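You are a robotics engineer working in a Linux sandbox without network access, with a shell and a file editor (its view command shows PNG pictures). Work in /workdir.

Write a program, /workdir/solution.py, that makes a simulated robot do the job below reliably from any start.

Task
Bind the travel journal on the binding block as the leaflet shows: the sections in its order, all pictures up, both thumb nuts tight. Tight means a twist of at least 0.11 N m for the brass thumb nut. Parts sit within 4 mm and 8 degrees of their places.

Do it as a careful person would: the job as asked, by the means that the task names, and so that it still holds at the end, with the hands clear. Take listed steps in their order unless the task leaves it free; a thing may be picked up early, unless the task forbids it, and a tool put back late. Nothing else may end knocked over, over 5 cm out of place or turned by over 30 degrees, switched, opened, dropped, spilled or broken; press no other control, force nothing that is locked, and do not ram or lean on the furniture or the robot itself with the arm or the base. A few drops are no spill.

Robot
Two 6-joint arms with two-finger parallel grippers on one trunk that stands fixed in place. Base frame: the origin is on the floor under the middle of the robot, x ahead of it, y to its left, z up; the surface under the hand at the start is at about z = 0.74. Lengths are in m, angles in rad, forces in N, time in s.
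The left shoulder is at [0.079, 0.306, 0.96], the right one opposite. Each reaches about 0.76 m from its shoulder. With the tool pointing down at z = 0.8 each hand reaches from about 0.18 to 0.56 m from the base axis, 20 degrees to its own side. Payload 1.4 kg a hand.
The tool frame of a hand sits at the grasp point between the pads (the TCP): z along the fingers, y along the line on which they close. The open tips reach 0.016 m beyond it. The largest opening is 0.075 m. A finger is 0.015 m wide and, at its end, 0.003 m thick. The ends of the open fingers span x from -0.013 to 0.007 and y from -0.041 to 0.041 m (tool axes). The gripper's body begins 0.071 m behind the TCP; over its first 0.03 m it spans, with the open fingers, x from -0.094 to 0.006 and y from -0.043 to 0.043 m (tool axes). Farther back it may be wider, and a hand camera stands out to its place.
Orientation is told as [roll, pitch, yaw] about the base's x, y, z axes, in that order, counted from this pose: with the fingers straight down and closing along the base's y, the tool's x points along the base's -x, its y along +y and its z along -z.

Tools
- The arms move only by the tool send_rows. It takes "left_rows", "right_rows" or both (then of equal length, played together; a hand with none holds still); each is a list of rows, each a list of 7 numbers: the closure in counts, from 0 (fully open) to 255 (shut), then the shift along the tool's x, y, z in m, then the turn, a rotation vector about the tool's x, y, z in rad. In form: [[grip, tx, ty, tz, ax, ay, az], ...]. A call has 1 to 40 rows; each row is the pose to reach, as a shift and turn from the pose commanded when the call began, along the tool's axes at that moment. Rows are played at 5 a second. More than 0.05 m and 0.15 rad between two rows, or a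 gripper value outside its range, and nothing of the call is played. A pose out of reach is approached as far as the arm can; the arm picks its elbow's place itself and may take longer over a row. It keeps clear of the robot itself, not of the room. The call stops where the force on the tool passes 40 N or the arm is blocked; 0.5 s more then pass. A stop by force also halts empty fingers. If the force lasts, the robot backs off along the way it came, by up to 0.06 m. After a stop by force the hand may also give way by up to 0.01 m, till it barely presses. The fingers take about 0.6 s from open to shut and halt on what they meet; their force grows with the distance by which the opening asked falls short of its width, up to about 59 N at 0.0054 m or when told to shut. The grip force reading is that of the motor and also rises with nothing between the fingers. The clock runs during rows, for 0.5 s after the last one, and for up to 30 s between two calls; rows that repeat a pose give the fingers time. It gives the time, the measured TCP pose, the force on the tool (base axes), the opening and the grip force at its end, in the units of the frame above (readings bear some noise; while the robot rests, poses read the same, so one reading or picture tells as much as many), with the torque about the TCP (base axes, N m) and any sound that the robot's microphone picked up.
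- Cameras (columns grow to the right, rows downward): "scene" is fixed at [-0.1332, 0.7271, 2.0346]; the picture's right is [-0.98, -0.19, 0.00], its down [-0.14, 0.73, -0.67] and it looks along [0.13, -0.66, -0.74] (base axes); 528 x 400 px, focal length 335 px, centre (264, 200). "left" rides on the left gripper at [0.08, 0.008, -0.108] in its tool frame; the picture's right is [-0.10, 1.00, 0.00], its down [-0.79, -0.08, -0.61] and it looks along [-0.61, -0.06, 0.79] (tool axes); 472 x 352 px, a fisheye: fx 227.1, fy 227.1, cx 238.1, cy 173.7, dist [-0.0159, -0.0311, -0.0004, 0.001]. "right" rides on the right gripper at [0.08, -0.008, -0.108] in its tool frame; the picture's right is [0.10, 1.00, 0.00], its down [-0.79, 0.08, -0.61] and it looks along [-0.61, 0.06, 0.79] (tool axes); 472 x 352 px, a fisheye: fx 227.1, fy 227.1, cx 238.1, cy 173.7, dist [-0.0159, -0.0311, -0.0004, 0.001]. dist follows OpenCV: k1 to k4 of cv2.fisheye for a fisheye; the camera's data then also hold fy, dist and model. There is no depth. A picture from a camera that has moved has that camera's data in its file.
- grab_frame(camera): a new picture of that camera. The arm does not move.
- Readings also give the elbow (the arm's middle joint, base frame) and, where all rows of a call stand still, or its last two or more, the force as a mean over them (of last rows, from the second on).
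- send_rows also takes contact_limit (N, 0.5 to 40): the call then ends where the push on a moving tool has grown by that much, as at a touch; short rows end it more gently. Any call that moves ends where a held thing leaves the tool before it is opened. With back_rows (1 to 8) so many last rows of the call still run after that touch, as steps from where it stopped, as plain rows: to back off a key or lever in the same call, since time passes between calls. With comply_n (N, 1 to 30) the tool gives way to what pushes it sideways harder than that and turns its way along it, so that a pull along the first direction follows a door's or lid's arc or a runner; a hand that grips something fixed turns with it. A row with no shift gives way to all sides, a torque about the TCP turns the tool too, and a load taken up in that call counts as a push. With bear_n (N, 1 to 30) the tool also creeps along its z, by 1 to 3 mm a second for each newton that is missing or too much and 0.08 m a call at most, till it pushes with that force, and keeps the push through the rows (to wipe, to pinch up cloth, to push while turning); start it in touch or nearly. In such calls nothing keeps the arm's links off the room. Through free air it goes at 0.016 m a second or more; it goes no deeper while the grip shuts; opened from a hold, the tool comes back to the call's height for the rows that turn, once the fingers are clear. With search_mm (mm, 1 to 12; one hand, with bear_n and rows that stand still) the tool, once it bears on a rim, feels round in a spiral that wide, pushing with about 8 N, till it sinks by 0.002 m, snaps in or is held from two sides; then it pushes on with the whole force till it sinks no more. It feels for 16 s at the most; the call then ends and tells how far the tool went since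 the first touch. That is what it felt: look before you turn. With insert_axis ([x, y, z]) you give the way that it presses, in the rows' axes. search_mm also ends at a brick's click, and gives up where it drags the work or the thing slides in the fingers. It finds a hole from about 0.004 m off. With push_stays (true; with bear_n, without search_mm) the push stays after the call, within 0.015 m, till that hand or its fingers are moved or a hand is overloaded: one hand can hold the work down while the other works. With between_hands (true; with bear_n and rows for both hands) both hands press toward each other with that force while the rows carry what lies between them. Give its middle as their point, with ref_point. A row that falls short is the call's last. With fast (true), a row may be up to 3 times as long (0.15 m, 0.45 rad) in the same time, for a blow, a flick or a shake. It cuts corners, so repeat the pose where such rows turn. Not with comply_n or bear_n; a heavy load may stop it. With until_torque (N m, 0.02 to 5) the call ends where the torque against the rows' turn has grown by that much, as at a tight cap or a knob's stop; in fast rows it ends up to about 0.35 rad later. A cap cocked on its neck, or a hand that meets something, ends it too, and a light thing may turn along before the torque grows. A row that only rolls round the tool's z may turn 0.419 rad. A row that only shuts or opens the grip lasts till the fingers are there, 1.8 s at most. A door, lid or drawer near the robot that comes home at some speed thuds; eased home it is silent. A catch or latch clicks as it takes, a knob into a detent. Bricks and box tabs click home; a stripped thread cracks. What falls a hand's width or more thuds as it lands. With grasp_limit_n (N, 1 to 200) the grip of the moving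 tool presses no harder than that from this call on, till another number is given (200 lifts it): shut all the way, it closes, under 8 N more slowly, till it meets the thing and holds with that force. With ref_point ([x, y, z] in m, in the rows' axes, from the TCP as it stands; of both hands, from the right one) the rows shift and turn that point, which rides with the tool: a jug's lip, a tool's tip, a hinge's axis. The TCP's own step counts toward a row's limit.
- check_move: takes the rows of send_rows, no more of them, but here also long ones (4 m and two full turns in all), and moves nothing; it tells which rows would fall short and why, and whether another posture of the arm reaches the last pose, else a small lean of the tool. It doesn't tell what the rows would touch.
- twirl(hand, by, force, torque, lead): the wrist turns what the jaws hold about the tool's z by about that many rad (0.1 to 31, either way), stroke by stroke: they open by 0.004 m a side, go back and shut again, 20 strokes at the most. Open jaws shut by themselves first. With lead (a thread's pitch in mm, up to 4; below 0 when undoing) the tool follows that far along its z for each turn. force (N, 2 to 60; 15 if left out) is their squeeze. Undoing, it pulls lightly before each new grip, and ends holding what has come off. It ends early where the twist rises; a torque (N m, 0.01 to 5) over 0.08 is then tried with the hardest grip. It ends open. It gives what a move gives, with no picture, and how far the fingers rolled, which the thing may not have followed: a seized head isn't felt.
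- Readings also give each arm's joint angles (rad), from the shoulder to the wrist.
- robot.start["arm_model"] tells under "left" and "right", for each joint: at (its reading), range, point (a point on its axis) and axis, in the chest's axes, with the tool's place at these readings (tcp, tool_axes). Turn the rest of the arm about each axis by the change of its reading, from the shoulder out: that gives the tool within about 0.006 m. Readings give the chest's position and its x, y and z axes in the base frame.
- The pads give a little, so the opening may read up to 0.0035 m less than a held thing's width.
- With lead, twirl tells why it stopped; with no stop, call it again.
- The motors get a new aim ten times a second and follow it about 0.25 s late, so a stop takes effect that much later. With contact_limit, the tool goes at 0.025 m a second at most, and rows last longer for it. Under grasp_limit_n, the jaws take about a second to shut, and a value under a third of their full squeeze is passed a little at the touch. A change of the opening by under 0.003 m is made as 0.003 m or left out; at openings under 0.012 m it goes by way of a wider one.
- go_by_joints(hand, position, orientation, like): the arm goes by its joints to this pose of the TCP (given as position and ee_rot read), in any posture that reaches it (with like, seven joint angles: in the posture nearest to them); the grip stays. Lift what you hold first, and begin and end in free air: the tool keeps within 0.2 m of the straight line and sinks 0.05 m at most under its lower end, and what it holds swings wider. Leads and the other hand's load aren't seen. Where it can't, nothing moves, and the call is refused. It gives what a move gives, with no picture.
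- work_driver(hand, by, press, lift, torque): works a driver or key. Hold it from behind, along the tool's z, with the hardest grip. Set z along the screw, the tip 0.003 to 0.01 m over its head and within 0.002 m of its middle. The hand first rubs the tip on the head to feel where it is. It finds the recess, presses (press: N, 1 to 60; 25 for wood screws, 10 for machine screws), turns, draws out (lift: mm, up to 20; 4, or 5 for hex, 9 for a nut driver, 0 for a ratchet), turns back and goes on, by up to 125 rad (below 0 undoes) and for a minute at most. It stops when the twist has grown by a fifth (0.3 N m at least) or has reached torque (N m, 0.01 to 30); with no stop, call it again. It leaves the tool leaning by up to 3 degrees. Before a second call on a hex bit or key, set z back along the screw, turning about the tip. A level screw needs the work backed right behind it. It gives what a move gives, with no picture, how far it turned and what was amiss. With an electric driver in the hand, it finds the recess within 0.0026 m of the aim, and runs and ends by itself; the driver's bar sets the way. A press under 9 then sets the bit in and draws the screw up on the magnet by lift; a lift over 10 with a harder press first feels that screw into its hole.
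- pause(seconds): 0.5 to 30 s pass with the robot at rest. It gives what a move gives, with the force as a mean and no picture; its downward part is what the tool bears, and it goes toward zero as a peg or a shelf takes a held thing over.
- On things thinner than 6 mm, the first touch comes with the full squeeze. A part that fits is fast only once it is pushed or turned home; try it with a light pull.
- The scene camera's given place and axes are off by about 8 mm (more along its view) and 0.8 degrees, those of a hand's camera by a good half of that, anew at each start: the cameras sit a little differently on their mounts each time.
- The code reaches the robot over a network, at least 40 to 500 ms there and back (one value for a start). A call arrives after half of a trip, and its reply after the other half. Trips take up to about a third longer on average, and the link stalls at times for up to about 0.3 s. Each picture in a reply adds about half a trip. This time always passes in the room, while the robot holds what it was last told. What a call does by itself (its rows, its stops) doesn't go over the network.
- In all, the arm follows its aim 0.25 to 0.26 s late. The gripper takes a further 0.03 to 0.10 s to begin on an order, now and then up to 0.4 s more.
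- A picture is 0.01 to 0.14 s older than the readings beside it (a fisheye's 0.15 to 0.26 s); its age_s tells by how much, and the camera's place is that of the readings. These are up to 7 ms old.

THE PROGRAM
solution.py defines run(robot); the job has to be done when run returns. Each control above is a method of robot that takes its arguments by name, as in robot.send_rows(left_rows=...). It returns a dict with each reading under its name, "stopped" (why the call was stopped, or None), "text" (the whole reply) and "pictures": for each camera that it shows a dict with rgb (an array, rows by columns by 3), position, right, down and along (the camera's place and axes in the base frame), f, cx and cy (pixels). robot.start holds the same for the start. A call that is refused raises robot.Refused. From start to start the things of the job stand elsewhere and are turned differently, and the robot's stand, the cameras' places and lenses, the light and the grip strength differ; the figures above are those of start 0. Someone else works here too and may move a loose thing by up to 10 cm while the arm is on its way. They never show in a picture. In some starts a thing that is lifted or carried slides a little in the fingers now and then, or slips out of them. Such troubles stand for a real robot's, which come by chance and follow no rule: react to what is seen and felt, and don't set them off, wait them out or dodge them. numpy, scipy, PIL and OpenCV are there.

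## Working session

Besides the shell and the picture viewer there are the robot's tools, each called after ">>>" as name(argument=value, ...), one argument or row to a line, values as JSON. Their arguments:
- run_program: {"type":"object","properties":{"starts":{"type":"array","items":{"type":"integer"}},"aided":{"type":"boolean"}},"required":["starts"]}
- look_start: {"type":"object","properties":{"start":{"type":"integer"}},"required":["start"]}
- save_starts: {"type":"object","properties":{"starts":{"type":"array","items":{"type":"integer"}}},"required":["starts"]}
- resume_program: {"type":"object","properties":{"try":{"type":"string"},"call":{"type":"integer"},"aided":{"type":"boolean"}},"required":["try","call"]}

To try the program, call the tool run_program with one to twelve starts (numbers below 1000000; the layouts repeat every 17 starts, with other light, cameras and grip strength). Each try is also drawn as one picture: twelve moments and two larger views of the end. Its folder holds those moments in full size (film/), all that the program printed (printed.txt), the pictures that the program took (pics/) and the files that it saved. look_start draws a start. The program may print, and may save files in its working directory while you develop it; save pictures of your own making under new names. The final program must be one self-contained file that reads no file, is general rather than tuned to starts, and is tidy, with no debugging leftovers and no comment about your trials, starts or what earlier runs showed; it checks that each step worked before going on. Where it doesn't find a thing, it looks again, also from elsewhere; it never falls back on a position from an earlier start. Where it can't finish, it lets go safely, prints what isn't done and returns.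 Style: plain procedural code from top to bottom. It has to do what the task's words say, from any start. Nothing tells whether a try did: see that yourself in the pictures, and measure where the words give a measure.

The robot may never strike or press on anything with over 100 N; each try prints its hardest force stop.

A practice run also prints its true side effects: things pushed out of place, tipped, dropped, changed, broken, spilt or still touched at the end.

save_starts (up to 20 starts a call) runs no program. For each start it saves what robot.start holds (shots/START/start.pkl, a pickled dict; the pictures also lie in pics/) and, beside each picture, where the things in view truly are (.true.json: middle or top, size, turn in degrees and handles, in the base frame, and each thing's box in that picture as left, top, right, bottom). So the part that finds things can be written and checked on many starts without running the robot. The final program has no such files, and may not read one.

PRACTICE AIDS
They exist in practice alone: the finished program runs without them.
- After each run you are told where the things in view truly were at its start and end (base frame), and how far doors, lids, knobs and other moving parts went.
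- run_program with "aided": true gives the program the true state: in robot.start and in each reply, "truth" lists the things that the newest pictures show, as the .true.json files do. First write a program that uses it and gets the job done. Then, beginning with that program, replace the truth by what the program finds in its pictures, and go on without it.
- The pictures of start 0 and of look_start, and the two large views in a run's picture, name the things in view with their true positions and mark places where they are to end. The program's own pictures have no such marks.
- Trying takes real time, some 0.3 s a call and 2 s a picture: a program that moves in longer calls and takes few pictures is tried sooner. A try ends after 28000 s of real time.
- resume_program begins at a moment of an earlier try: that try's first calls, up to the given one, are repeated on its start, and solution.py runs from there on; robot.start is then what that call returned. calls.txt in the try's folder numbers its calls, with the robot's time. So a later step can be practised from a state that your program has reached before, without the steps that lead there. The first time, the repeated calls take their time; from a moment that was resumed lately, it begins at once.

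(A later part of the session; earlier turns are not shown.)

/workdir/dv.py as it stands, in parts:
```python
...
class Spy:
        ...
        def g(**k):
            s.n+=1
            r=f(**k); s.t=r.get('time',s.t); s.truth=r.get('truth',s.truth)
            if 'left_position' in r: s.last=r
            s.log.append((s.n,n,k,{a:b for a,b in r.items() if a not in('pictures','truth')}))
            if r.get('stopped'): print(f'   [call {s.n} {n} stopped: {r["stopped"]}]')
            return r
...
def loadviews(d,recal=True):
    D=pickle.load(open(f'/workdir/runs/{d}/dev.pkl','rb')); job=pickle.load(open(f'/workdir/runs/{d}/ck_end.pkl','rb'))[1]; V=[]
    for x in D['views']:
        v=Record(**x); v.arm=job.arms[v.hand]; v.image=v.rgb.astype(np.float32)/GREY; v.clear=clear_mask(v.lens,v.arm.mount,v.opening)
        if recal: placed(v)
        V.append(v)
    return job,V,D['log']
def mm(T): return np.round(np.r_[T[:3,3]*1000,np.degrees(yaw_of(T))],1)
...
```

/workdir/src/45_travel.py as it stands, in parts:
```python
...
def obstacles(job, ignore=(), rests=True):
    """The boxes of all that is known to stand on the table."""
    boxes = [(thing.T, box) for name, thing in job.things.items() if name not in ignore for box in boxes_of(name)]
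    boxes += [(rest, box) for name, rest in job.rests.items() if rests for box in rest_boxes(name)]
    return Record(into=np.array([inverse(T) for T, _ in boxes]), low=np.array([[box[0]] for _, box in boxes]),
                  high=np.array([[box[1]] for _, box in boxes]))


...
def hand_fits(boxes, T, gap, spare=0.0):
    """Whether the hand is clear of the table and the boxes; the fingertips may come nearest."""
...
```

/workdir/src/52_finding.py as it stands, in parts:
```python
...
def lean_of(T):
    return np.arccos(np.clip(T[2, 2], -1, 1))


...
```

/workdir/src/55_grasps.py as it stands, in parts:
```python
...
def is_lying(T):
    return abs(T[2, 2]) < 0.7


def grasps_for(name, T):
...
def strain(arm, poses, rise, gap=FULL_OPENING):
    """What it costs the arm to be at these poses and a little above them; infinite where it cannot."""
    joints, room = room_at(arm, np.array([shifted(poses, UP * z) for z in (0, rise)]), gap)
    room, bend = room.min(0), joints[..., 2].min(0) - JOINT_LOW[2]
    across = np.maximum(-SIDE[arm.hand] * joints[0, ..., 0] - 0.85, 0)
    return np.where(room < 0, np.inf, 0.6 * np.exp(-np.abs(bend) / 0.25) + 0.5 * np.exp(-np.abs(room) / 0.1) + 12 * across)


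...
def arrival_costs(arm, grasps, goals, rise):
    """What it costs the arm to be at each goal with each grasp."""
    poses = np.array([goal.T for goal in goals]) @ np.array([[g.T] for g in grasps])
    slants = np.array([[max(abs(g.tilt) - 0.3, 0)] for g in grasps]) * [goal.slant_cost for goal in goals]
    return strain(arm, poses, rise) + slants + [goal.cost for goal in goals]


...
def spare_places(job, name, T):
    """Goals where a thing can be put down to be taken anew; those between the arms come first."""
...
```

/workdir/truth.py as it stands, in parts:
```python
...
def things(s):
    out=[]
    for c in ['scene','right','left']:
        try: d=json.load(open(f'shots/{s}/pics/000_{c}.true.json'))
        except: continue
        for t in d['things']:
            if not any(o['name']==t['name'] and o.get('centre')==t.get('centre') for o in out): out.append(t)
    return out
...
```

```bash
cd /workdir && sed -n 1,110p src/40_models.py; cat > t60.py <<'E'
from dv import *
for d in sys.argv[1:]:
    job,V,log=loadviews(d,False)
    T=job.things['bar'].T; print(d); print(np.round(T,4)); print('block',mm(job.things['block'].T))
    print([ (t['name'],t.get('centre'),t.get('size')) for t in V[-1].truth if 'bar' in t['name'] or 'post' in t['name']])
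    G=grasps_for('bar',T); print(len(G),'grasps', is_lying(T))
    H=np.array([g.T for g in G])
    for arm in job.arms.values():
        s=strain(arm,T@H,0.015); ok=np.isfinite(s)
        fit=[hand_fits(obstacles(job),T@g.T,g.gap) for g in G]; fit2=[hand_fits(obstacles(job,['bar']),T@g.T,g.gap) for g in G]
        print(arm.hand,ok.sum(),np.sum(fit),np.sum(fit2),np.sum(ok&fit),np.sum(ok&fit2))
E
python t60.py 034_start4 034_start11
```

```text
# ---------------------------------------------------------------- what the things look like

TABLE_Z, REST_Z, BLOCK_Z = 0.74, 0.754, 0.77
SECTION_PAINTS = {"purple": (150, 97, 180), "yellow": (250, 202, 46), "teal": (53, 161, 152), "red": (232, 66, 54),
                  "green": (94, 156, 58), "pink": (262, 182, 199), "blue": (66, 98, 179), "orange": (264, 155, 66)}
PAINTS = dict(SECTION_PAINTS, back=(66, 58, 53), front=(148, 82, 42))
LIKE = {name: like_paint(np.array(colour), spread=0.08) for name, colour in PAINTS.items()}
MATT_PAINTS = dict(PAINTS, pink=(255, 143, 160), orange=(255, 127, 32))
LIKE_NEAR = {name: like_paint(np.array(colour), 0.3, 1.6, 0.08, (0, 45, 70)) if name in SECTION_PAINTS else
             like_paint(np.array(colour), 0.45, 1.6, 0.08, (0, 45, 70, 95, 120)) for name, colour in MATT_PAINTS.items()}
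LIKE_WOOD = like_paint(np.array((225, 172, 113)), 0.62, 1.4, 0.07)
LIKE_PAPER = like_paint(np.array((250, 236, 205)), 0.7, 1.4, 0.12)

# A plate is a section or a cover. Its frame lies in the middle of its top, x from the holes to the free end.
PLATE_HALF = np.array([0.085, 0.0279])
HOLES = np.array([(-0.073, 0.018, 0), (-0.073, -0.018, 0)])
NEAR_SIGHT = 0.16  # within this distance the paper in a section's side shows apart from its paint
PICTURES = dict({name: (-0.0225, 0.0783, -0.0203, 0.0203) for name in SECTION_PAINTS}, front=(0.0377, 0.0725, -0.024, 0.024))


def thickness(name):
    return 0.004 if name in SECTION_PAINTS else 0.0035


def box_edges(u0, u1, v0, v1, z, sense, like, sigma=0.35, trim=0.002):
    """The four sides of a level rectangle; sense is 1 where like() rates its inside and -1 its outside."""
    return [line_edge((u0 + trim, v0, z), (u1 - trim, v0, z), (0, -sense, 0), like, sigma=sigma),
            line_edge((u0 + trim, v1, z), (u1 - trim, v1, z), (0, sense, 0), like, sigma=sigma),
            line_edge((u0, v0 + trim, z), (u0, v1 - trim, z), (-sense, 0, 0), like, sigma=sigma),
            line_edge((u1, v0 + trim, z), (u1, v1 - trim, z), (sense, 0, 0), like, sigma=sigma)]


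def plate_outline(name, holes=True):
    like, (length, width) = LIKE_NEAR[name], PLATE_HALF

    def outline(eye):
        edges = box_edges(-length, length, -width, width, 0, 1, like)
        for edge in edges:
            facing = (eye - edge.points[0]) @ edge.outward[0] / max(eye[2], 0.01)
            if facing > 0:
                edge.sigma = 0.35 + min(1.5 * facing, 1.0)
                if name == "back":
                    edge.points[:, 2] = -0.003
                elif name != "front":
                    blurred = np.linalg.norm(eye - edge.points, axis=1) > NEAR_SIGHT * facing / np.hypot(1, facing)
                    edge.points[:, 2] = np.where(blurred, -0.003 * (edge.points[:, 0] > -0.05), -0.0005)
        if holes:
            edges += [arc_edge(hole, 0.0033, np.arange(8) * np.pi / 4, -1, like, 0.5) for hole in HOLES]
        if name in PICTURES:
            edges += box_edges(*PICTURES[name], 0, -1, like)
        return edges
    return outline


def plate_marks(name):
    points = patch(-0.081, 0.081, -0.024, 0.024)
    marks = [(LIKE[name], border(-0.092, 0.092, -0.036, 0.036), -0.7)]
    if name in PICTURES:
        u0, u1, _, v1 = PICTURES[name]
        printed = (points[:, 0] > u0 - 0.002) & (points[:, 0] < u1 + 0.002) & (np.abs(points[:, 1]) < v1 + 0.002)
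        marks.append((LIKE[name], points[printed][::2], -0.4))
        points = points[~printed]
    return [(LIKE[name], points, 1.0)] + marks


# The block's frame is that of a plate's underside when the plate lies in its place.
BLOCK_HALF, BLOCK_BASE = np.array([0.102, 0.05]), -0.012
POCKET = pose((-0.073, 0, -0.004))
POCKET_HALF = np.array([0.0099, 0.028])
SWATCHES = np.array([(-0.0801 + 0.02405 * k, -0.0407, BLOCK_BASE + 0.0004) for k in range(8)])


def facing(edges, eye, least):
    """Those edges whose outer side the eye is on."""
    return [e for e in edges if (eye - e.points[0]) @ e.outward[0] > least]


def block_outline(bare):
    def outline(eye):
        length, width = BLOCK_HALF
        rim = box_edges(-length, length, -width, width, BLOCK_BASE - 0.0005, 1, like_brighter)[1:]
        edges = [e for e in rim if not facing([e], eye, 0.004)]
        for u, v, z in SWATCHES:
            edges += box_edges(u - 0.0068, u + 0.0068, v - 0.0058, v + 0.0058, z, -1, like_brighter, 0.4)
        if bare:
            (u, _, _), (du, dv) = POCKET[:3, 3], POCKET_HALF
            edges += facing(box_edges(u - du, u + du, -dv, dv, 0, -1, like_brighter, 0.3), eye, 0.004)
            edges += facing(box_edges(-0.09, 0, -0.03, 0.03, 0, 1, like_brighter, 0.3)[2:3], eye, 0.02)
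        return edges
    return outline


def block_marks():
    digits = SWATCHES - (0.012, 0, 0)
    return [(LIKE_WOOD, patch(-0.096, 0.096, -0.022, 0.044, 0.011), 1.0), (LIKE_WOOD, SWATCHES, -0.3),
            (LIKE_PAPER, np.vstack([digits + (0, v, 0) for v in (-0.004, 0.004)]), 0.4),
            (LIKE_WOOD, border(-0.115, 0.115, -0.063, 0.063), -0.8)]


# The bar's frame lies in the middle of its underside, a nut's and a washer's in their middle; z is the bore.
BAR_HALF, BAR_THICKNESS = np.array([0.009, 0.027]), 0.004
POST_Y, POST_RADIUS, POST_TOP, POST_FLAT = 0.018, 0.0027, 0.06, 0.0012
NUT_RADIUS, NUT_HEIGHT = 0.0073, 0.013
WASHER_RADIUS, WASHER_HEIGHT = 0.009, 0.005


def box_corners(low, high):
    return np.array([(x, y, z) for x in (low[0], high[0]) for y in (low[1], high[1]) for z in (low[2], high[2])])
034_start4
[[-0.06 -1.   -0.08  0.44]
 [-0.64  0.09 -0.77  0.09]
 [ 0.77  0.01 -0.64  0.78]
 [ 0.    0.    0.    1.  ]]
block [448.9 173.3 770.  -85.6]
[('brass post bar', [0.442, 0.066, 0.76], [0.018, 0.054, 0.059])]
81 grasps True
left 55 64 64 44 44
right 18 64 64 12 12
034_start11
[[-0.13 -0.19  0.97  0.4 ]
 [-0.03  0.98  0.19  0.07]
 [-0.99 -0.   -0.13  0.77]
 [ 0.    0.    0.    1.  ]]
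block [353.9  92.  770.   97.9]
[('brass post bar', [0.432, 0.072, 0.764], [0.018, 0.054, 0.059])]
148 grasps True
left 72 145 145 72 72
right 35 145 145 35 35
```

```bash
cd /workdir && cat src/52_finding.py; sed -n 110,197p src/42_spotting.py
```

```text
# ---------------------------------------------------------------- looking again

def fits_well(fit, seen=0.4):
    return fit.support > 0.6 and fit.seen > seen


def has_moved(before, now, leeway=1.0):
    return distance(before, now) > 0.004 * leeway or abs(wrap(yaw_of(before) - yaw_of(now))) > 0.02 * leeway


def lean_of(T):
    return np.arccos(np.clip(T[2, 2], -1, 1))


def hole_contrast(view, T):
    """How much a plate's holes stand out from it, or None if they are out of sight."""
    contrasts = []
    for hole in HOLES:
        inner, outer = (colour_at(view, apply(T, hole + ring(radius, 0))) for radius in (0.0015, 0.006))
        if inner is not None and outer is not None:
            contrasts.append(np.linalg.norm(inner - outer) / (np.linalg.norm(outer) + 20))
    return np.mean(contrasts) if contrasts else None


def holes_first(view, T):
    """The pose of a plain plate, turned round if its holes show at the other end."""
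    turned = T @ flat_pose(0, 0, 0, np.pi)
    here, there = hole_contrast(view, T), hole_contrast(view, turned)
    return turned if here is not None and there is not None and there > 2 * here + 0.08 else T


def see(job, view, name, outline=None, seen=0.4):
    """A thing's pose as this view has it, if it is about where it was last; the arms learn from the sighting."""
    thing, outline = job.things[name], outline or outline_of(name)
    if name not in FLAT_THINGS:
        fit = fit_small(view, thing.T, kind_of(name), STANDING * (0.5, 0.5, 0.5, 1, 1, 1))
        if fit.merit < 0.4 and (fit.support < 0.7 or fit.seen < 0.8):
            return None
        return slid_to(view, fit.T, thing.T[2, 3]) if thing.level else fit.T
    fit = fit_flat(view, thing.T, outline, LEVEL if thing.level else 2 * CLOSE)
    if not thing.level:
        return fit.T if fits_well(fit, seen) else None
    moved = has_moved(thing.T, fit.T)
    if moved and (fit.support < 0.8 or fit.seen < 0.45):
        fit, moved = fit_outline(view, thing.T, outline, LEVEL, (5, 3, 2, 2)), False
    if not fits_well(fit, seen) or (not moved and has_moved(thing.T, fit.T, 1.6)):
        return None
    free = fit_outline(view, fit.T, outline, 3 * CLOSE, (3, 2))
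    if moved:
        thing = job.things[name] = thing_at(levelled(fit.T, thing.T[2, 3]), level=True)
    note_sighting(job, view, free, thing)
    calibrate(job, 1)
    T = inverse(view.T) @ fit.T
    fit = fit_outline(placed(view), levelled(view.T @ T, (view.T @ T)[2, 3]), outline, LEVEL, (3, 2))
    return levelled(fit.T, fit.T[2, 3])


def over_block(job, T):
    return (np.abs(apply(inverse(job.things["block"].T), T[:3, 3])[:2]) < BLOCK_HALF).all()


def spot_on_block(job, view, kind):
    """The small parts that lie on top of the block or of its stack."""
    rise = UP * (BLOCK_Z + stack_height(job) - (PEG_Z if kind == "washer" else TABLE_Z))
    fits = spot_small(Record(**{**vars(view), "T": shifted(view.T, -rise)}), kind)
    for fit in fits:
        fit.T = shifted(fit.T, rise)
    return [fit for fit in fits if over_block(job, fit.T)]


def resting(job, T, kind):
    """A small part's pose, moved to the nearest height at which such a part rests there, unless it leans on something."""
    if 0.25 < abs(T[2, 2]) < 0.99:
        return T
    floors = (TABLE_Z, BOARD_Z, PEG_Z) if kind == "washer" else (TABLE_Z, BOARD_Z)
    if any((np.abs(apply(inverse(rest), T[:3, 3])[:2]) < rest_boxes(name)[0][1][:2]).all() for name, rest in job.rests.items()):
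        floors = (TRAY_Z, REST_Z)
    if over_block(job, T):
        floors = (BLOCK_Z + BLOCK_BASE, BLOCK_Z + stack_height(job))
    steps = np.array(floors) - TABLE_Z + table_height(T, kind) - T[2, 3]
    step = steps[np.abs(steps).argmin()]
    return shifted(T, UP * step) if abs(step) < 0.0045 else T


def has_room(job, T, name):
    """Whether a small part could be there: within reach, not in the air and not inside another thing."""
    middle = apply(T, corners_of(name).mean(0, keepdims=True))
    boxes = obstacles(job, [name], rests=False)
    under = np.r_[middle[0, :2], apply(T, corners_of(name))[:, 2].min() - 0.025]
    borne_up = under[2] < TABLE_Z or clearance(boxes, under[None])[0] < 0.02
    return middle[0, 0] < 0.77 and abs(middle[0, 1]) < 0.62 and borne_up and clearance(boxes, middle)[0] > 0


def sized_bar(job, sightings, T):
    """The bar's pose at T, or at another height if its size in the views suits that better."""
    guesses = [T] + [slid_to(view, fit.T, resting(job, fit.T, "bar")[2, 3]) for view, fit in sightings]
    options = [[fit_small(view, T, "bar", (0.001, 0.001, 0.0005, 0.01, 0.01, 0.03)) for view, _ in sightings] for T in guesses]
    first, second = max(options, key=lambda fits: sum(fit.merit for fit in fits))
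    return between(first.T, second.T, 0.5)


def inspect_small(job, name):
    """Looks at a small part from two sides; False if it is not to be seen near its last place."""
    kind, thing, sightings = kind_of(name), job.things[name], []
    others = [other for other in job.things if other != name and other not in FLAT_THINGS]
    for swing in (-0.75, 0.75, 0):
        middle = apply(thing.T, corners_of(name).mean(0))
        view = past_things(job, look_at(job, middle, 0.07 if kind == "bar" else 0.05, swing), others)
        fits = [fit_small(view, thing.T, kind)] + spot_small(past_things(job, view, FLAT_THINGS), kind)
        fits += spot_on_block(job, view, kind) if over_block(job, thing.T) else []
        fit = max(fits, key=lambda fit: fit.merit - 2 * distance(fit.T, thing.T))
        if fit.merit > 0.5 and distance(fit.T, thing.T) < 0.16:
            sightings.append((view, fit))
            place = agreed_places(sightings, kind)[0]
            agreed = (place.misses < 0.0065).sum() > 1
            thing.T = resting(job, place.T if agreed else fit.T, kind)
            if agreed and has_room(job, thing.T, name):
                if kind == "bar":
                    thing.T = resting(job, sized_bar(job, sightings[-2:], thing.T), kind)
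                return True
        elif not sightings and swing > 0:
            break
    return False


def plate_places(view, name, heights):
    """The poses at which a picture shows this plate."""
    fits = [spot_flat(view, name, z, 2 * ROUGH) for z in heights]
    return sorted([fit for fit in fits if fit], key=lambda fit: -fit.count)


def inspect_plate(job, name):
    """Looks at a plate from above; False if it is not to be seen near its last place."""
    for swing in (0, 0.75):
        last = job.things[name].T
        view = look_at(job, last[:3, 3], 0.09, swing)
        fits = [fit_outline(view, last, outline_of(name), ROUGH, (10, 7, 5, 3, 2, 2))]
        if fits[0].support < 0.9 or fits[0].seen < 0.55:
            fits += plate_places(view, name, (last[2, 3], REST_Z + thickness(name)))
            fits += [fit_flat(view, levelled(fit.T, last[2, 3]), outline_of(name), 1.5 * CLOSE) for fit in fits if fit.support > 0.4]
        fit = max(fits, key=worth)
        if fit.support > 0.65 and fit.seen > 0.55:
            T = holes_first(view, fit.T) if name == "back" else fit.T
            tops = [floor + thickness(name) for floor in (REST_Z, TABLE_Z) if abs(floor + thickness(name) - T[2, 3]) < 0.0045]
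            level = bool(tops) and lean_of(T) < 0.03
            job.things[name] = thing_at(levelled(T, tops[0]) if level else T, level)
            if distance(T, last) < 0.05:
                return True
    return False


def views_round(job, point):
    return [look_at(job, point + offset, 0.12, swing) for offset, swing in (
        ((0, 0, 0), 0), ((-0.03, 0.06, 0), 1.1), ((-0.03, -0.06, 0), -1.1), ((-0.1, 0, 0), 0))]


def likely_places(job, views, name):
    if name in PAINTS:
        fits = [fit for view in views for fit in plate_places(view, name, (TABLE_Z + 0.01, BLOCK_Z + 0.015))]
        return [fit.T for fit in sorted(fits, key=lambda fit: -fit.count)[:2]]
    kind, parts = kind_of(name), [other for other in job.things if other not in FLAT_THINGS]
    places = small_places(job, views, kind, list(job.things))[:2] + small_places(job, views, kind, parts)[:2]
    places += agreed_places([(view, fit) for view in views for fit in spot_on_block(job, past_things(job, view, parts), kind)], kind)[:1]
    if kind == "bar":
        tumbled = [tumbled_bar(views, middle) for middle in brass_crossings(views)[:8]]
        places += [Record(T=bar.T, weight=3 * bar.merit ** 3) for bar in tumbled]
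    likely = []
    for place in sorted(places, key=lambda place: -place.weight):
        if place.weight > 0.4 and has_room(job, place.T, name) and all(distance(place.T, T) > 0.01 for T in likely):
            likely.append(place.T)
    return likely


def find(job, name):
    """Makes sure where a thing is: it looks where the thing was, then round that place, then everywhere."""
    inspect = inspect_plate if name in PAINTS else inspect_small
    if name in job.things and (job.things[name].sure or inspect(job, name)):
        job.things[name].sure = True
        return
    last = job.things.pop(name, None)
    for search in range(0 if last else 1, 3):
        views = survey_views(job, (0.05 * (search - 1), 0, 0)) if search else views_round(job, np.r_[last.T[:2, 3], REST_Z])
        for T in likely_places(job, views, name):
            job.things[name] = thing_at(T, sure=False)
            if inspect(job, name):
                job.things[name].sure = True
                return
            del job.things[name]
    raise RuntimeError("the %s is not to be found" % name)


def stack_height(job):
    return sum(thickness(name) for name, thing in job.things.items() if name in PAINTS and thing.on_block is not None)


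def note_on_block(job, name, T):
    """Notes that a part has its place, given in the block's frame."""
    job.things[name] = thing_at(job.things["block"].T @ T)
    job.things[name].on_block = T


def see_block(job, view):
    """The block's pose as this view has it; what lies on the block goes with it."""
    loaded = "bar" in job.things and job.things["bar"].on_block is not None
    clear = past_load(view)
    if loaded:
        clear = without(clear, apply(job.things["block"].T, box_corners((-0.087, -0.031, 0), (0.087, 0.031, stack_height(job)))))
    B = see(job, clear, "block", block_outline(not loaded), 0.12)
    placed(view)
    for thing in job.things.values():
        if thing.on_block is not None:
            thing.T = job.things["block"].T @ thing.on_block
    return B


def find_block(job):
    """Finds the block again, by the top plate once it bears one."""
    stack = [name for name, thing in job.things.items() if name in PAINTS and thing.on_block is not None]
    top = max(stack, key=lambda name: job.things[name].on_block[2, 3]) if stack else "block"
    for swing, away in ((0, 0.1), (0.75, 0.14), (-0.75, 0.14)):
        view = look_at(job, job.things[top].T[:3, 3], away, swing)
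        if see_block(job, view) is not None:
            job.things["block"].sure = True
            return
        fit = spot_flat(view, top, job.things[top].T[2, 3], CLOSE)
        if fit:
            turned = abs(wrap(yaw_of(fit.T) - yaw_of(job.things["block"].T))) > np.pi / 2
            job.things["block"] = thing_at(levelled(fit.T @ flat_pose(0, 0, 0, np.pi * turned), BLOCK_Z), level=True)
    raise RuntimeError("the block is not to be found")
    scale = view.lens.f / np.linalg.norm(T[:3, 3] - view.T[:3, 3])
    fit = fit_outline(view, T, outline_of(kind), spread, (max(0.004 * scale, 3), max(0.0025 * scale, 2.5), 2, 2))
    fit.merit = fit.support * material_fit(view, fit.T, kind) * min(fit.seen / 0.8, 1) if fit.count else 0.0
    return fit


def spot_small(view, kind):
    """All that looks like a bar, a nut or a washer in a picture, the likeliest first."""
    found = []
    for fit in sorted((fit_small(view, T, kind) for T in small_guesses(view, kind)), key=lambda fit: -fit.merit):
        if fit.merit > 0.3 and all(distance(fit.T, other.T) > 0.012 for other in found):
            found.append(fit)
    return found


def slid_to(view, T, z):
    """The pose moved along the line of sight to this height."""
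    ray = T[:3, 3] - view.T[:3, 3]
    return shifted(T, ray * (z - T[2, 3]) / ray[2])


def table_height(T, kind):
    """The height of a small part's frame when it rests on the table in this stance."""
    lying = abs(T[2, 2]) < 0.7
    return TABLE_Z + {"bar": 0.009 * lying, "nut": NUT_RADIUS if lying else NUT_HEIGHT / 2, "washer": WASHER_HEIGHT / 2}[kind]


def agreed_places(sightings, kind):
    """Poses at which the lines of sight of several views meet, each with its weight, the weightiest first."""
    places = []
    while sightings and len(places) < 5:
        eyes = np.array([view.T[:3, 3] for view, _ in sightings])
        rays = unit(np.array([fit.T[:3, 3] for _, fit in sightings]) - eyes)
        merits = np.array([fit.merit for _, fit in sightings]) ** 3
        options = []
        for view, fit in sightings:
            for rise in np.arange(0, 0.075, 0.001):
                T = slid_to(view, fit.T, table_height(fit.T, kind) + rise)
                misses = np.linalg.norm(np.cross(T[:3, 3] - eyes, rays), axis=1)
                weight = merits @ np.exp(-0.5 * (misses / 0.002) ** 2) * (1 - 3 * rise) + 0.3 * fit.merit ** 3
                options.append(Record(T=T, weight=weight, misses=misses))
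        places.append(max(options, key=lambda option: option.weight))
        sightings = [s for s, miss in zip(sightings, places[-1].misses) if miss > 0.008]
    return places


def brass_crossings(views):
    """Points at which the lines of sight to large patches of brass meet; those seen most often come first."""
    lines = [(view.T[:3, 3], view.T[:3, :3] @ rays_of(view.lens, pixel))
             for view in views for pixel, area in brass_blobs(view)[1] if area > 200]
    points = [eye + ray * (z - eye[2]) / ray[2] for eye, ray in lines if ray[2] < -0.3 for z in TABLE_Z + np.arange(0, 0.1, 0.003)]
    weights = [sum(np.exp(-0.5 * (np.linalg.norm(np.cross(point - eye, ray)) / 0.006) ** 2) for eye, ray in lines) for point in points]
    crossings = []
    for k in np.argsort(weights)[::-1]:
        if weights[k] > 1.5 and all(np.linalg.norm(points[k] - other) > 0.05 for other in crossings):
            crossings.append(points[k])
    return crossings


def tumbled_bar(views, middle):
    """The pose, at whatever slant, at which a bar round this point suits the views best, with its merit."""
    views = sorted(views, key=lambda view: np.linalg.norm(view.T[:3, 3] - middle) - sample(view.clear, project(view, middle)))[:4]
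    shares = [np.where(view.clear > 0, brass_share(view.image), np.float32(0.3)) for view in views]
    centre, chance = pose(0.018 * UP), np.random.default_rng(0)
    poses = np.array([pose(middle, R) for R in Rotation.random(40, random_state=0).as_matrix()])[:, None]
    for step in (3, 1, 1, 1, 0.7, 0.7, 0.5, 0.5, 0.3, 0.3, 0.2, 0.2):
        steps = chance.normal(size=(80, 6)) * np.repeat((0.003 * min(step, 1), 0.2 * step), 3) * (np.arange(80) > 0)[:, None]
        poses, cover = poses @ np.array([nudged(np.eye(4), each) for each in steps]), 0
        for view, share in zip(views, shares):
            soft = cv2.GaussianBlur(share, (0, 0), 1 + 2.5 * min(step, 1))
            inside, outside = (sample(soft, project(view, apply(poses @ inverse(centre), points))).mean(-1)
                               for points in (BAR_INSIDE, BAR_OUTSIDE))
            cover = cover + inside - 0.6 * outside
        poses = np.take_along_axis(poses, cover.argmax(1)[:, None, None, None], 1)
    options = [fit_in_views(views, T @ inverse(centre), "bar") for T in poses[np.argsort(-cover.max(1))[:6], 0]]
    return max(options, key=lambda option: option.merit)


def fit_in_views(views, T, kind):
    """Fits a small part's pose to several views at once; its merit is the mean of the better views."""
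    spread = np.repeat((0.002, 0.06), 3)
    for _ in range(3):
        fits = [fit_small(view, T, kind, spread) for view in views]
        weights = [fit.merit ** 2 * fit.info @ np.linalg.inv(np.eye(6) + 2 * POSE_NOISE @ fit.info) for fit in fits]
        pull = sum(weight @ difference(fit.T, T) for weight, fit in zip(weights, fits))
        T = nudged(T, np.linalg.solve(sum(weights) + np.diag(spread ** -2.0), pull))
    merits = sorted(fit_small(view, T, kind).merit for view in views)
    return Record(T=T, merit=np.mean(merits[-3:]))
```

```bash
cd /workdir && grep -n "LYING_BAR\|LYING_NUT" src/*.py | head; cat > t60.py <<'E'
from dv import *
for d in sys.argv[1:]:
    job,V,log=loadviews(d,False)
    T=job.things['bar'].T; print(d)
    G=grasps_for('bar',T); H=np.array([g.T for g in G])
    S=spare_places(job,'bar',T); print(len(S),'stops', np.unique(np.round([s.T[:2,3] for s in S],2),axis=0).tolist())
    for arm in job.arms.values():
        s=strain(arm,T@H,0.015); ok=np.isfinite(s)&np.array([hand_fits(obstacles(job),T@g.T,g.gap) for g in G])
        GG=[g for g,o in zip(G,ok) if o]
        A=arrival_costs(arm,GG,S,0.015); fin=np.argwhere(np.isfinite(A)); print(arm.hand,len(GG),len(fin))
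        boxes=obstacles(job,['bar'])
        good=[(i,j) for i,j in fin if hand_fits(boxes,S[j].T@GG[i].T,GG[i].gap)]
        print(' fit',len(good), [(np.round(GG[i].point*1e3),round(np.degrees(GG[i].tilt)),round(np.degrees(lean_of(S[j].T)))) for i,j in good[:6]])
        print(sorted({(tuple(np.round(g.point*1e3).astype(int).tolist()),round(np.degrees(np.arccos(-g.T[2,2])))) for g in GG}))
E
python t60.py 034_start4 034_start11
```

```text
src/42_spotting.py:6:LYING_BAR = pose((0, 0, 0.009), turn((0, np.radians(97), 0)))
src/42_spotting.py:7:LYING_NUT = pose((0, 0, NUT_RADIUS), turn((0, np.pi / 2, 0)))
src/42_spotting.py:57:    for stance, span in ((np.eye(4), np.pi), (LYING_BAR, 2 * np.pi)):
src/42_spotting.py:78:            + [flat_pose(p[0], p[1], TABLE_Z, yaw) @ LYING_NUT for p in middles for yaw in np.arange(4) * np.pi / 4])
src/55_grasps.py:174:                   for flip in ((0,) if name == "bar" else (0, np.pi))] + [(pose(R=(LYING_BAR if name == "bar" else LYING_NUT)[:3, :3]), 4)]
034_start4
1512 stops [[0.3, -0.42], [0.3, -0.3], [0.31, -0.36], [0.32, -0.25], [0.35, -0.18], [0.37, -0.23], [0.59, -0.29], [0.62, -0.32], [0.65, -0.28], [0.68, -0.06], [0.68, 0.0], [0.73, -0.02], [0.77, -0.06], [0.79, -0.01]]
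left 44 526
 fit 0 []
[((0, -18, 28), 110), ((0, -18, 28), 115), ((0, -18, 28), 120), ((0, -18, 28), 124), ((0, -18, 28), 125), ((0, -18, 28), 129), ((0, 0, 2), 100), ((0, 0, 2), 105), ((0, 0, 2), 110), ((0, 0, 2), 115), ((0, 0, 2), 120), ((0, 0, 2), 125), ((0, 0, 2), 130), ((0, 0, 2), 135), ((0, 0, 2), 140), ((0, 0, 2), 145), ((0, 0, 2), 150), ((0, 0, 2), 155), ((0, 0, 2), 160), ((0, 0, 2), 165), ((0, 0, 2), 170), ((0, 0, 2), 175), ((0, 0, 2), 180), ((0, 0, 28), 105), ((0, 0, 28), 110), ((0, 0, 28), 115), ((0, 0, 28), 120), ((0, 0, 28), 130), ((0, 18, 28), 100), ((0, 18, 28), 105), ((0, 18, 28), 110), ((0, 18, 28), 115), ((0, 18, 28), 120), ((0, 18, 28), 124)]
right 12 768
 fit 0 []
[((0, -18, 28), 80), ((0, -18, 28), 85), ((0, 0, 2), 80), ((0, 0, 2), 85), ((0, 0, 2), 90), ((0, 0, 2), 95), ((0, 0, 2), 100), ((0, 0, 2), 105), ((0, 0, 2), 110), ((0, 0, 2), 115), ((0, 0, 28), 85), ((0, 18, 28), 85)]
034_start11
1512 stops [[0.49, -0.38], [0.53, 0.22], [0.56, -0.05], [0.59, -0.23], [0.59, -0.17], [0.59, -0.11], [0.62, -0.32], [0.62, -0.26], [0.64, -0.19], [0.67, -0.29], [0.67, -0.23], [0.72, -0.2], [0.74, -0.11], [0.76, -0.17]]
left 72 3527
 fit 707 [(array([ 0.,  0., 28.]), -15, 97), (array([ 0.,  0., 28.]), -15, 97), (array([ 0.,  0., 28.]), -15, 97), (array([ 0.,  0., 28.]), -15, 97), (array([ 0.,  0., 28.]), -15, 97), (array([ 0.,  0., 28.]), -15, 97)]
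[((0, -18, 28), 83), ((0, -18, 28), 88), ((0, -18, 28), 92), ((0, -18, 28), 93), ((0, -18, 28), 97), ((0, -18, 28), 98), ((0, -18, 28), 102), ((0, -18, 28), 103), ((0, -18, 28), 107), ((0, -18, 28), 108), ((0, -18, 28), 113), ((0, -18, 28), 118), ((0, -18, 28), 123), ((0, -18, 28), 128), ((0, -18, 28), 133), ((0, -18, 28), 138), ((0, 0, 2), 78), ((0, 0, 2), 83), ((0, 0, 2), 88), ((0, 0, 2), 93), ((0, 0, 2), 98), ((0, 0, 2), 103), ((0, 0, 2), 108), ((0, 0, 2), 113), ((0, 0, 2), 118), ((0, 0, 2), 123), ((0, 0, 2), 128), ((0, 0, 2), 133), ((0, 0, 2), 138), ((0, 0, 2), 143), ((0, 0, 2), 148), ((0, 0, 28), 83), ((0, 0, 28), 88), ((0, 0, 28), 93), ((0, 0, 28), 98), ((0, 0, 28), 103), ((0, 0, 28), 108), ((0, 0, 28), 113), ((0, 0, 28), 118), ((0, 0, 28), 123), ((0, 0, 28), 128), ((0, 0, 28), 133), ((0, 0, 28), 138), ((0, 18, 28), 78), ((0, 18, 28), 83), ((0, 18, 28), 88), ((0, 18, 28), 92), ((0, 18, 28), 93), ((0, 18, 28), 97), ((0, 18, 28), 98), ((0, 18, 28), 102), ((0, 18, 28), 103), ((0, 18, 28), 107), ((0, 18, 28), 108), ((0, 18, 28), 113), ((0, 18, 28), 118), ((0, 18, 28), 123), ((0, 18, 28), 128), ((0, 18, 28), 133), ((0, 18, 28), 138)]
right 35 2511
 fit 1571 [(array([ 0.,  0., 28.]), 10, 97), (array([ 0.,  0., 28.]), 10, 97), (array([ 0.,  0., 28.]), 10, 97), (array([ 0.,  0., 28.]), 10, 97), (array([ 0.,  0., 28.]), 10, 97), (array([ 0.,  0., 28.]), 10, 97)]
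[((0, -18, 28), 97), ((0, -18, 28), 102), ((0, -18, 28), 107), ((0, -18, 28), 108), ((0, -18, 28), 113), ((0, -18, 28), 118), ((0, -18, 28), 123), ((0, -18, 28), 128), ((0, -18, 28), 133), ((0, -18, 28), 138), ((0, 0, 2), 103), ((0, 0, 2), 108), ((0, 0, 2), 113), ((0, 0, 2), 118), ((0, 0, 2), 123), ((0, 0, 2), 128), ((0, 0, 2), 133), ((0, 0, 2), 138), ((0, 0, 2), 143), ((0, 0, 2), 148), ((0, 0, 28), 108), ((0, 0, 28), 113), ((0, 0, 28), 118), ((0, 0, 28), 123), ((0, 0, 28), 128), ((0, 0, 28), 133), ((0, 0, 28), 138), ((0, 18, 28), 102), ((0, 18, 28), 107), ((0, 18, 28), 113), ((0, 18, 28), 118), ((0, 18, 28), 123), ((0, 18, 28), 128), ((0, 18, 28), 133), ((0, 18, 28), 138)]
```

```bash
cd /workdir && cat dry.py; sed -n 110,135p src/40_models.py; sed -n 1,140p src/30_arms.py
```

```text
# offline dry run of the planner: motions are replaced by teleports
import dv
from data import *
import time
import functools; alldata=functools.cache(alldata); deg=np.degrees
def desc(p):
    g=p.grasp; R=g.T[:3,:3]
    return f"{p.arm.hand[0].upper()}{p.cost:.1f}"+(f"[u{g.point[0]*1e3:.0f},t{deg(g.tilt):.0f},r{deg(np.arcsin(R[2,1])):.0f}]" if p.cost>2.2 or len(sys.argv)==2 else '')
def f_pick(job,name,plan):
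    out.append(('>' if plan.goal.floor else '')+desc(plan)); plan.arm.held=Record(name=name); del job.things[name]; return True
def f_put(job,arm,goal):
    n=arm.held.name; arm.held=None; T=goal.T
    if n in PAINTS: job.things[n]=thing_at(levelled(T,REST_Z+thickness(n)))
    else:
        st=T if is_lying(T) else levelled(T@pose(R=turn((0,np.pi*(T[2,2]<0),0))),0)
        job.things[n]=thing_at(pose(np.r_[T[:2,3],goal.floor-TABLE_Z+table_height(st,kind_of(n))],st[:3,:3])); out.append(f'({T[0,3]:.2f},{T[1,3]:.2f}{"L" if is_lying(T) else ""})')
_hook=dv.plan_hook
def f_hook(job,name,contact,direction,length):
    c,d,l=contact,direction,length
    h=_hook(job,name,c,d,l); out.append(f'hook:{name[:5]}{l*1e3:.0f}'+(f'/{deg(np.arccos(-h.first[2,2])):.0f}' if h else '/NONE')); return h
no=lambda *a,**k:None
dv.pick=f_pick; dv.put_down=f_put; dv.plan_hook=f_hook; dv.find=no; dv.travel=no; dv.move=no; dv.settle=no; dv.look_at_block=lambda job,arm:(None,job.things['block'].T); dv.hold_at=lambda arm,T:T; dv.within_reach=lambda arm,T:T
import glob,os
def from_data(s):
    j0,V=alldata()[s]
    job=Record(arms=j0.arms,things={n:thing_at(j0.things[n].T) for n in FLAT_THINGS},bare=np.zeros(TABLE_POINTS.shape[:2]),failed_grasps=[])
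    job.rests={n:levelled(job.things[n].T,REST_Z) for n in PAINTS}
    for v in V:
        if v.tag.startswith('survey'): note_bare_table(job,v)
    nn=list(NUTS); ww=list(WASHERS)
    for k,c,yaw,tilt in smalls(j0):
        if k=='bar': job.things['bar']=thing_at(flat_pose(*c[:2],c[2]-.0295,yaw)) if not tilt else thing_at(agreed_places([(v,f) for v in V if v.tag.startswith('survey') for f in spot_small(v,'bar')],'bar')[0].T)
        if k=='nut' and nn: job.things[nn.pop(0)]=thing_at(resting(job,pose(c),'nut') if not tilt else flat_pose(*c[:2],.74,yaw)@LYING_NUT)
        if k=='washer' and ww: job.things[ww.pop(0)]=thing_at(pose(np.r_[c[:2],.7585]))
    return job
for s in [int(a) for a in sys.argv[1:]] or range(17):
    t0=time.time(); cks=sorted(f for f in glob.glob('runs/0[3-9]*_start*/ck_0.pkl') if int(f.split('start')[1].split('/')[0])%17==s)
    job=pickle.load(open(cks[-1],'rb'))[1] if cks else from_data(s)
    for a in job.arms.values(): a.held=None; a.berth=0.022
    B=job.things['block'].T; line=[]
    for name in ['bar','back']+['purple','yellow','teal','red','green','pink','blue','orange','front']+WASHERS+NUTS:
        out=[]
        if name not in job.things: line.append(name+'?'); continue
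        if name=='bar':
            seat=POCKET; goals=[goal_at(B@POCKET@flat_pose(0,0,0,a),slant_cost=4) for a in (0,np.pi)]; rise=.03
            try: stand_bar_on_block(job,goals)
            except RuntimeError as e: out.append('FAIL1')
        elif name in PAINTS: seat=pose((0,0,stack_height(job)+thickness(name))); goals=[goal_at(shifted(B@seat,UP*.013),slant_cost=1)]; rise=.05-seat[2,3]
        else:
            h=HOLES[int(name[0]=='s')]; seat=pose(h+(0,0,.0415 if 'wash' in name else .056)); goals=[goal_at(flat_pose(*apply(B,h+(0,0,.056)),a),slant_cost=9) for a in np.arange(24)*np.pi/12]; rise=.016
        try: dv.fetch(job,name,goals,rise).arm.held=None
        except RuntimeError as e: out=out[:5]+['FAIL']
        note_on_block(job,name,seat); line+=[name.split()[-1][:2]+':'+' '.join(out)]*(len(out)>1 or len(out[0])>4 or out[0]=='FAIL')
    for n in [n for n in NUTS if n in job.things]:
        try: p=plan_strokes(job,n); line.append(f'{p.arm.hand[0]}t{deg(p.tilt):.0f}:{p.high-p.low:.1f}')
        except RuntimeError: line.append('NOSTROKE')
    print(s,' | '.join(line),f'{time.time()-t0:.0f}s',flush=True)
    return np.array([(x, y, z) for x in (low[0], high[0]) for y in (low[1], high[1]) for z in (low[2], high[2])])


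def rod_edges(centre, radius, z0, z1, eye, like, sigma=0.35):
    """The two sides of an upright rod as the eye sees them."""
    across = np.cross(UP, unit((eye - centre) * (1, 1, 0)))
    return [line_edge(centre + s * radius * across + z0 * UP, centre + s * radius * across + z1 * UP, s * across,
                      like, 0.003, sigma) for s in (1, -1)]


def arc_toward(eye, count, span):
    return np.arctan2(eye[1], eye[0]) + np.linspace(-span, span, count)


def post_edges(eye, lowest):
    edges = []
    for y in (POST_Y, -POST_Y):
        foot, tip = np.array([0, y, 0]), np.array([0, y, POST_TOP])
        across = unit(np.cross(UP, eye - tip))
        tip = tip + 0.7 * POST_FLAT * np.cross(UP, across) * np.sign(eye[2] - POST_TOP)
        edges += rod_edges(foot, POST_RADIUS, lowest, POST_TOP - 0.005, eye, like_brass)
        edges.append(line_edge(tip - 0.0007 * across, tip + 0.0007 * across, np.cross(eye - tip, across), like_any))
    return edges


def behind_base(eye, point):


# ---------------------------------------------------------------- moving the soft arms

FULL_OPENING = 0.075
GEAR_PLAY = 1e-3 * np.array([2.8, 0, 0, 0.5, 1.6, 1.1])
WORK_POSTURE = np.array([0.0, 0.6, 1.55, 1.0, np.pi / 2, 0.0])
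JOINT_GIVE = 1e-3 * np.array([0, 7.0, -5.6, -17.0, -13.6, 0])


def camera_pose(picture):
    axes = np.array([picture["right"], picture["down"], picture["along"]]).T
    return pose(picture["position"], turn(turn_of(axes)))


def new_arm(hand, start):
    q, picture = read_joints(start, hand), start["pictures"][hand]
    tool = forward(hand, q)
    mount = inverse(tool) @ camera_pose(picture)
    return Record(hand=hand, q=q, joints=start[hand + "_joint angles"], play=np.zeros(6), command=tool, calls=0, sense=np.zeros(6),
                  gap=FULL_OPENING, opening=FULL_OPENING, twist=0.0, berth=0.022, held=None, mount=mount,
                  lens=make_lens(picture), gains=np.ones(3), offsets=np.zeros(6), shift=np.zeros(3), wrist=np.eye(4))


def tool_at(arm, q):
    """Where the fingers truly are when the joints read q."""
    return shifted(forward(arm.hand, q + arm.offsets + JOINT_GIVE * (q - WORK_POSTURE)), arm.shift) @ arm.wrist


def tool_of(arm):
    return tool_at(arm, arm.q + arm.play)


def joints_at(arm, T):
    q = joints_for(arm.hand, shifted(T @ inverse(arm.wrist), -arm.shift)) - arm.offsets
    return WORK_POSTURE + (q - WORK_POSTURE) / (1 + JOINT_GIVE)


def joint_room(q):
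    """How far the joint nearest to its limit is from it."""
    return np.minimum(q - JOINT_LOW, JOINT_HIGH - q).min(-1)


def body_room(arm, q, gap=FULL_OPENING):
    """How far the hand may still come toward the robot's crossbeam and shoulders."""
    tips = gap / 2 + 0.0035
    corners = [(x, side * y, z) for side in (1, -1) for x, y, z in (
        (0.006, tips, 0.016), (-0.006, tips, 0.016), (0.006, tips + 0.014, -0.035), (-0.114, 0.045, -0.035), (0.095, 0.012, -0.121),
        (-0.053, 0.063, -0.054), (0.001, 0.063, -0.054), (-0.053, 0.063, -0.067), (0.001, 0.063, -0.067))]
    x, y, z = np.moveaxis(apply(forward(arm.hand, q), corners), -1, 0)
    beam = np.linalg.norm(np.maximum([x - BEAM_FRONT, np.abs(y) - 0.426, z - BEAM_TOP, BEAM_BOTTOM - z], 0), axis=0)
    shoulder = np.linalg.norm([x - SHOULDER_X, np.abs(y) - SHOULDER_Y, np.maximum(z - 1.0, 0)], axis=0) - 0.05
    return np.minimum(beam, shoulder).min(-1) - arm.berth


def room_at(arm, poses, gap=FULL_OPENING):
    """The joint angles for many poses, and the room that is left there; a millimetre from the body counts as 0.02 rad."""
    q = joints_at(arm, poses)
    room = joint_room(q)
    near = (poses[..., 0, 3] < 0.35) & (room > -0.1)
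    room[near] = np.minimum(room[near], 20 * body_room(arm, q[near], gap))
    return q, room


def friction(hand, q):
    """How far each joint sags past its command, and how far it trails it."""
    wrist = chain(hand, q)[2][4]
    out = np.hypot(wrist[0] - SHOULDER_X, wrist[1] - SIDE[hand] * SHOULDER_Y) - 0.4
    return (1e-3 * np.array([0, 3 + 12 * out, 2.5, 0, 0, 0]),
            1e-3 * np.array([5.8, 22.5 + 62 * out, 12.5, 9, 10, 8.5]))


def take_up_play(arm, q):
    arm.play = np.clip(arm.play - (q - arm.q), -GEAR_PLAY, GEAR_PLAY)
    arm.q = q


def take_readings(job, reply):
    for hand, arm in job.arms.items():
        take_up_play(arm, read_joints(reply, hand))
        arm.joints, arm.opening, arm.twist = reply[hand + "_joint angles"], reply[hand + "_opening"], reply[hand + "_ft_torque"][2]


def resting_command(arm):
    """The commanded pose under which the joints stay where they are."""
    return forward(arm.hand, np.clip(arm.q - friction(arm.hand, arm.q)[0], JOINT_LOW - 0.03, JOINT_HIGH + 0.03))


def pin_command(job, arm):
    """Commands the pose that the arm has, so that the commanded pose is known again: a stop resets it, and it drifts."""
    T = resting_command(arm)
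    angles = Rotation.from_matrix(T[:3, :3] @ TOOL_DOWN).as_euler("xyz")
    try:
        reply = job.robot.go_by_joints(hand=arm.hand, position=T[:3, 3].tolist(), orientation=angles.tolist(), like=list(arm.joints))
    except job.robot.Refused:
        return
    take_readings(job, reply)
    arm.command, arm.sense, arm.calls = T, np.zeros(6), 0


def send(job, arm, commands, **options):
    """Plays commanded poses, one a row. Returns why the robot stopped, or None."""
    poses = [arm.command]
    for T in commands:
        step = difference(T, poses[-1])
        count = int(max(np.linalg.norm(step[:3]) / 0.048, np.linalg.norm(step[3:]) / 0.145)) + 1
        poses += [between(poses[-1], T, k / count) for k in range(1, count + 1)]
    grip = float(np.clip(255 * (1 - arm.gap / FULL_OPENING), 0, 255))
    poses = poses[1:]
    while poses:
        rows = []
        for T in poses[:40]:
            relative = inverse(arm.command) @ T
            rows.append([grip] + relative[:3, 3].tolist() + turn_of(relative[:3, :3]).tolist())
            if np.linalg.norm(rows[-1][4:]) > 2.8:
                break
        reply = job.robot.send_rows(**{arm.hand + "_rows": rows}, **options)
        arm.command, poses, arm.calls = poses[len(rows) - 1], poses[len(rows):], arm.calls + 1
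        take_readings(job, reply)
        if reply["stopped"] or "out of reach" in reply["text"]:
            arm.berth += 0.003 * ("robot's body" in reply["text"])
            for each in job.arms.values():
                each.command = resting_command(each)
                pin_command(job, each)
            return reply["stopped"] or "a pose was out of reach"
    return None


def command_for(arm, motors):
    return forward(arm.hand, np.clip(motors, JOINT_LOW - (0, 0, 0.1, 0.04, 0.04, 0.035), JOINT_HIGH + 0.035))


def follow(job, arm, path, rest=2, **options):
    """Leads the arm along joint angles, commanding each joint ahead by its friction."""
    level, sense = arm.q + arm.play, np.zeros(6)
    levels, senses = [level], [sense]
    for q in path:
        moving = np.abs(q - level) > 0.002
        sense = np.where(moving, np.sign(q - level), sense)
        level = np.where(moving | (sense * (q - level) > 0), q, level)
```

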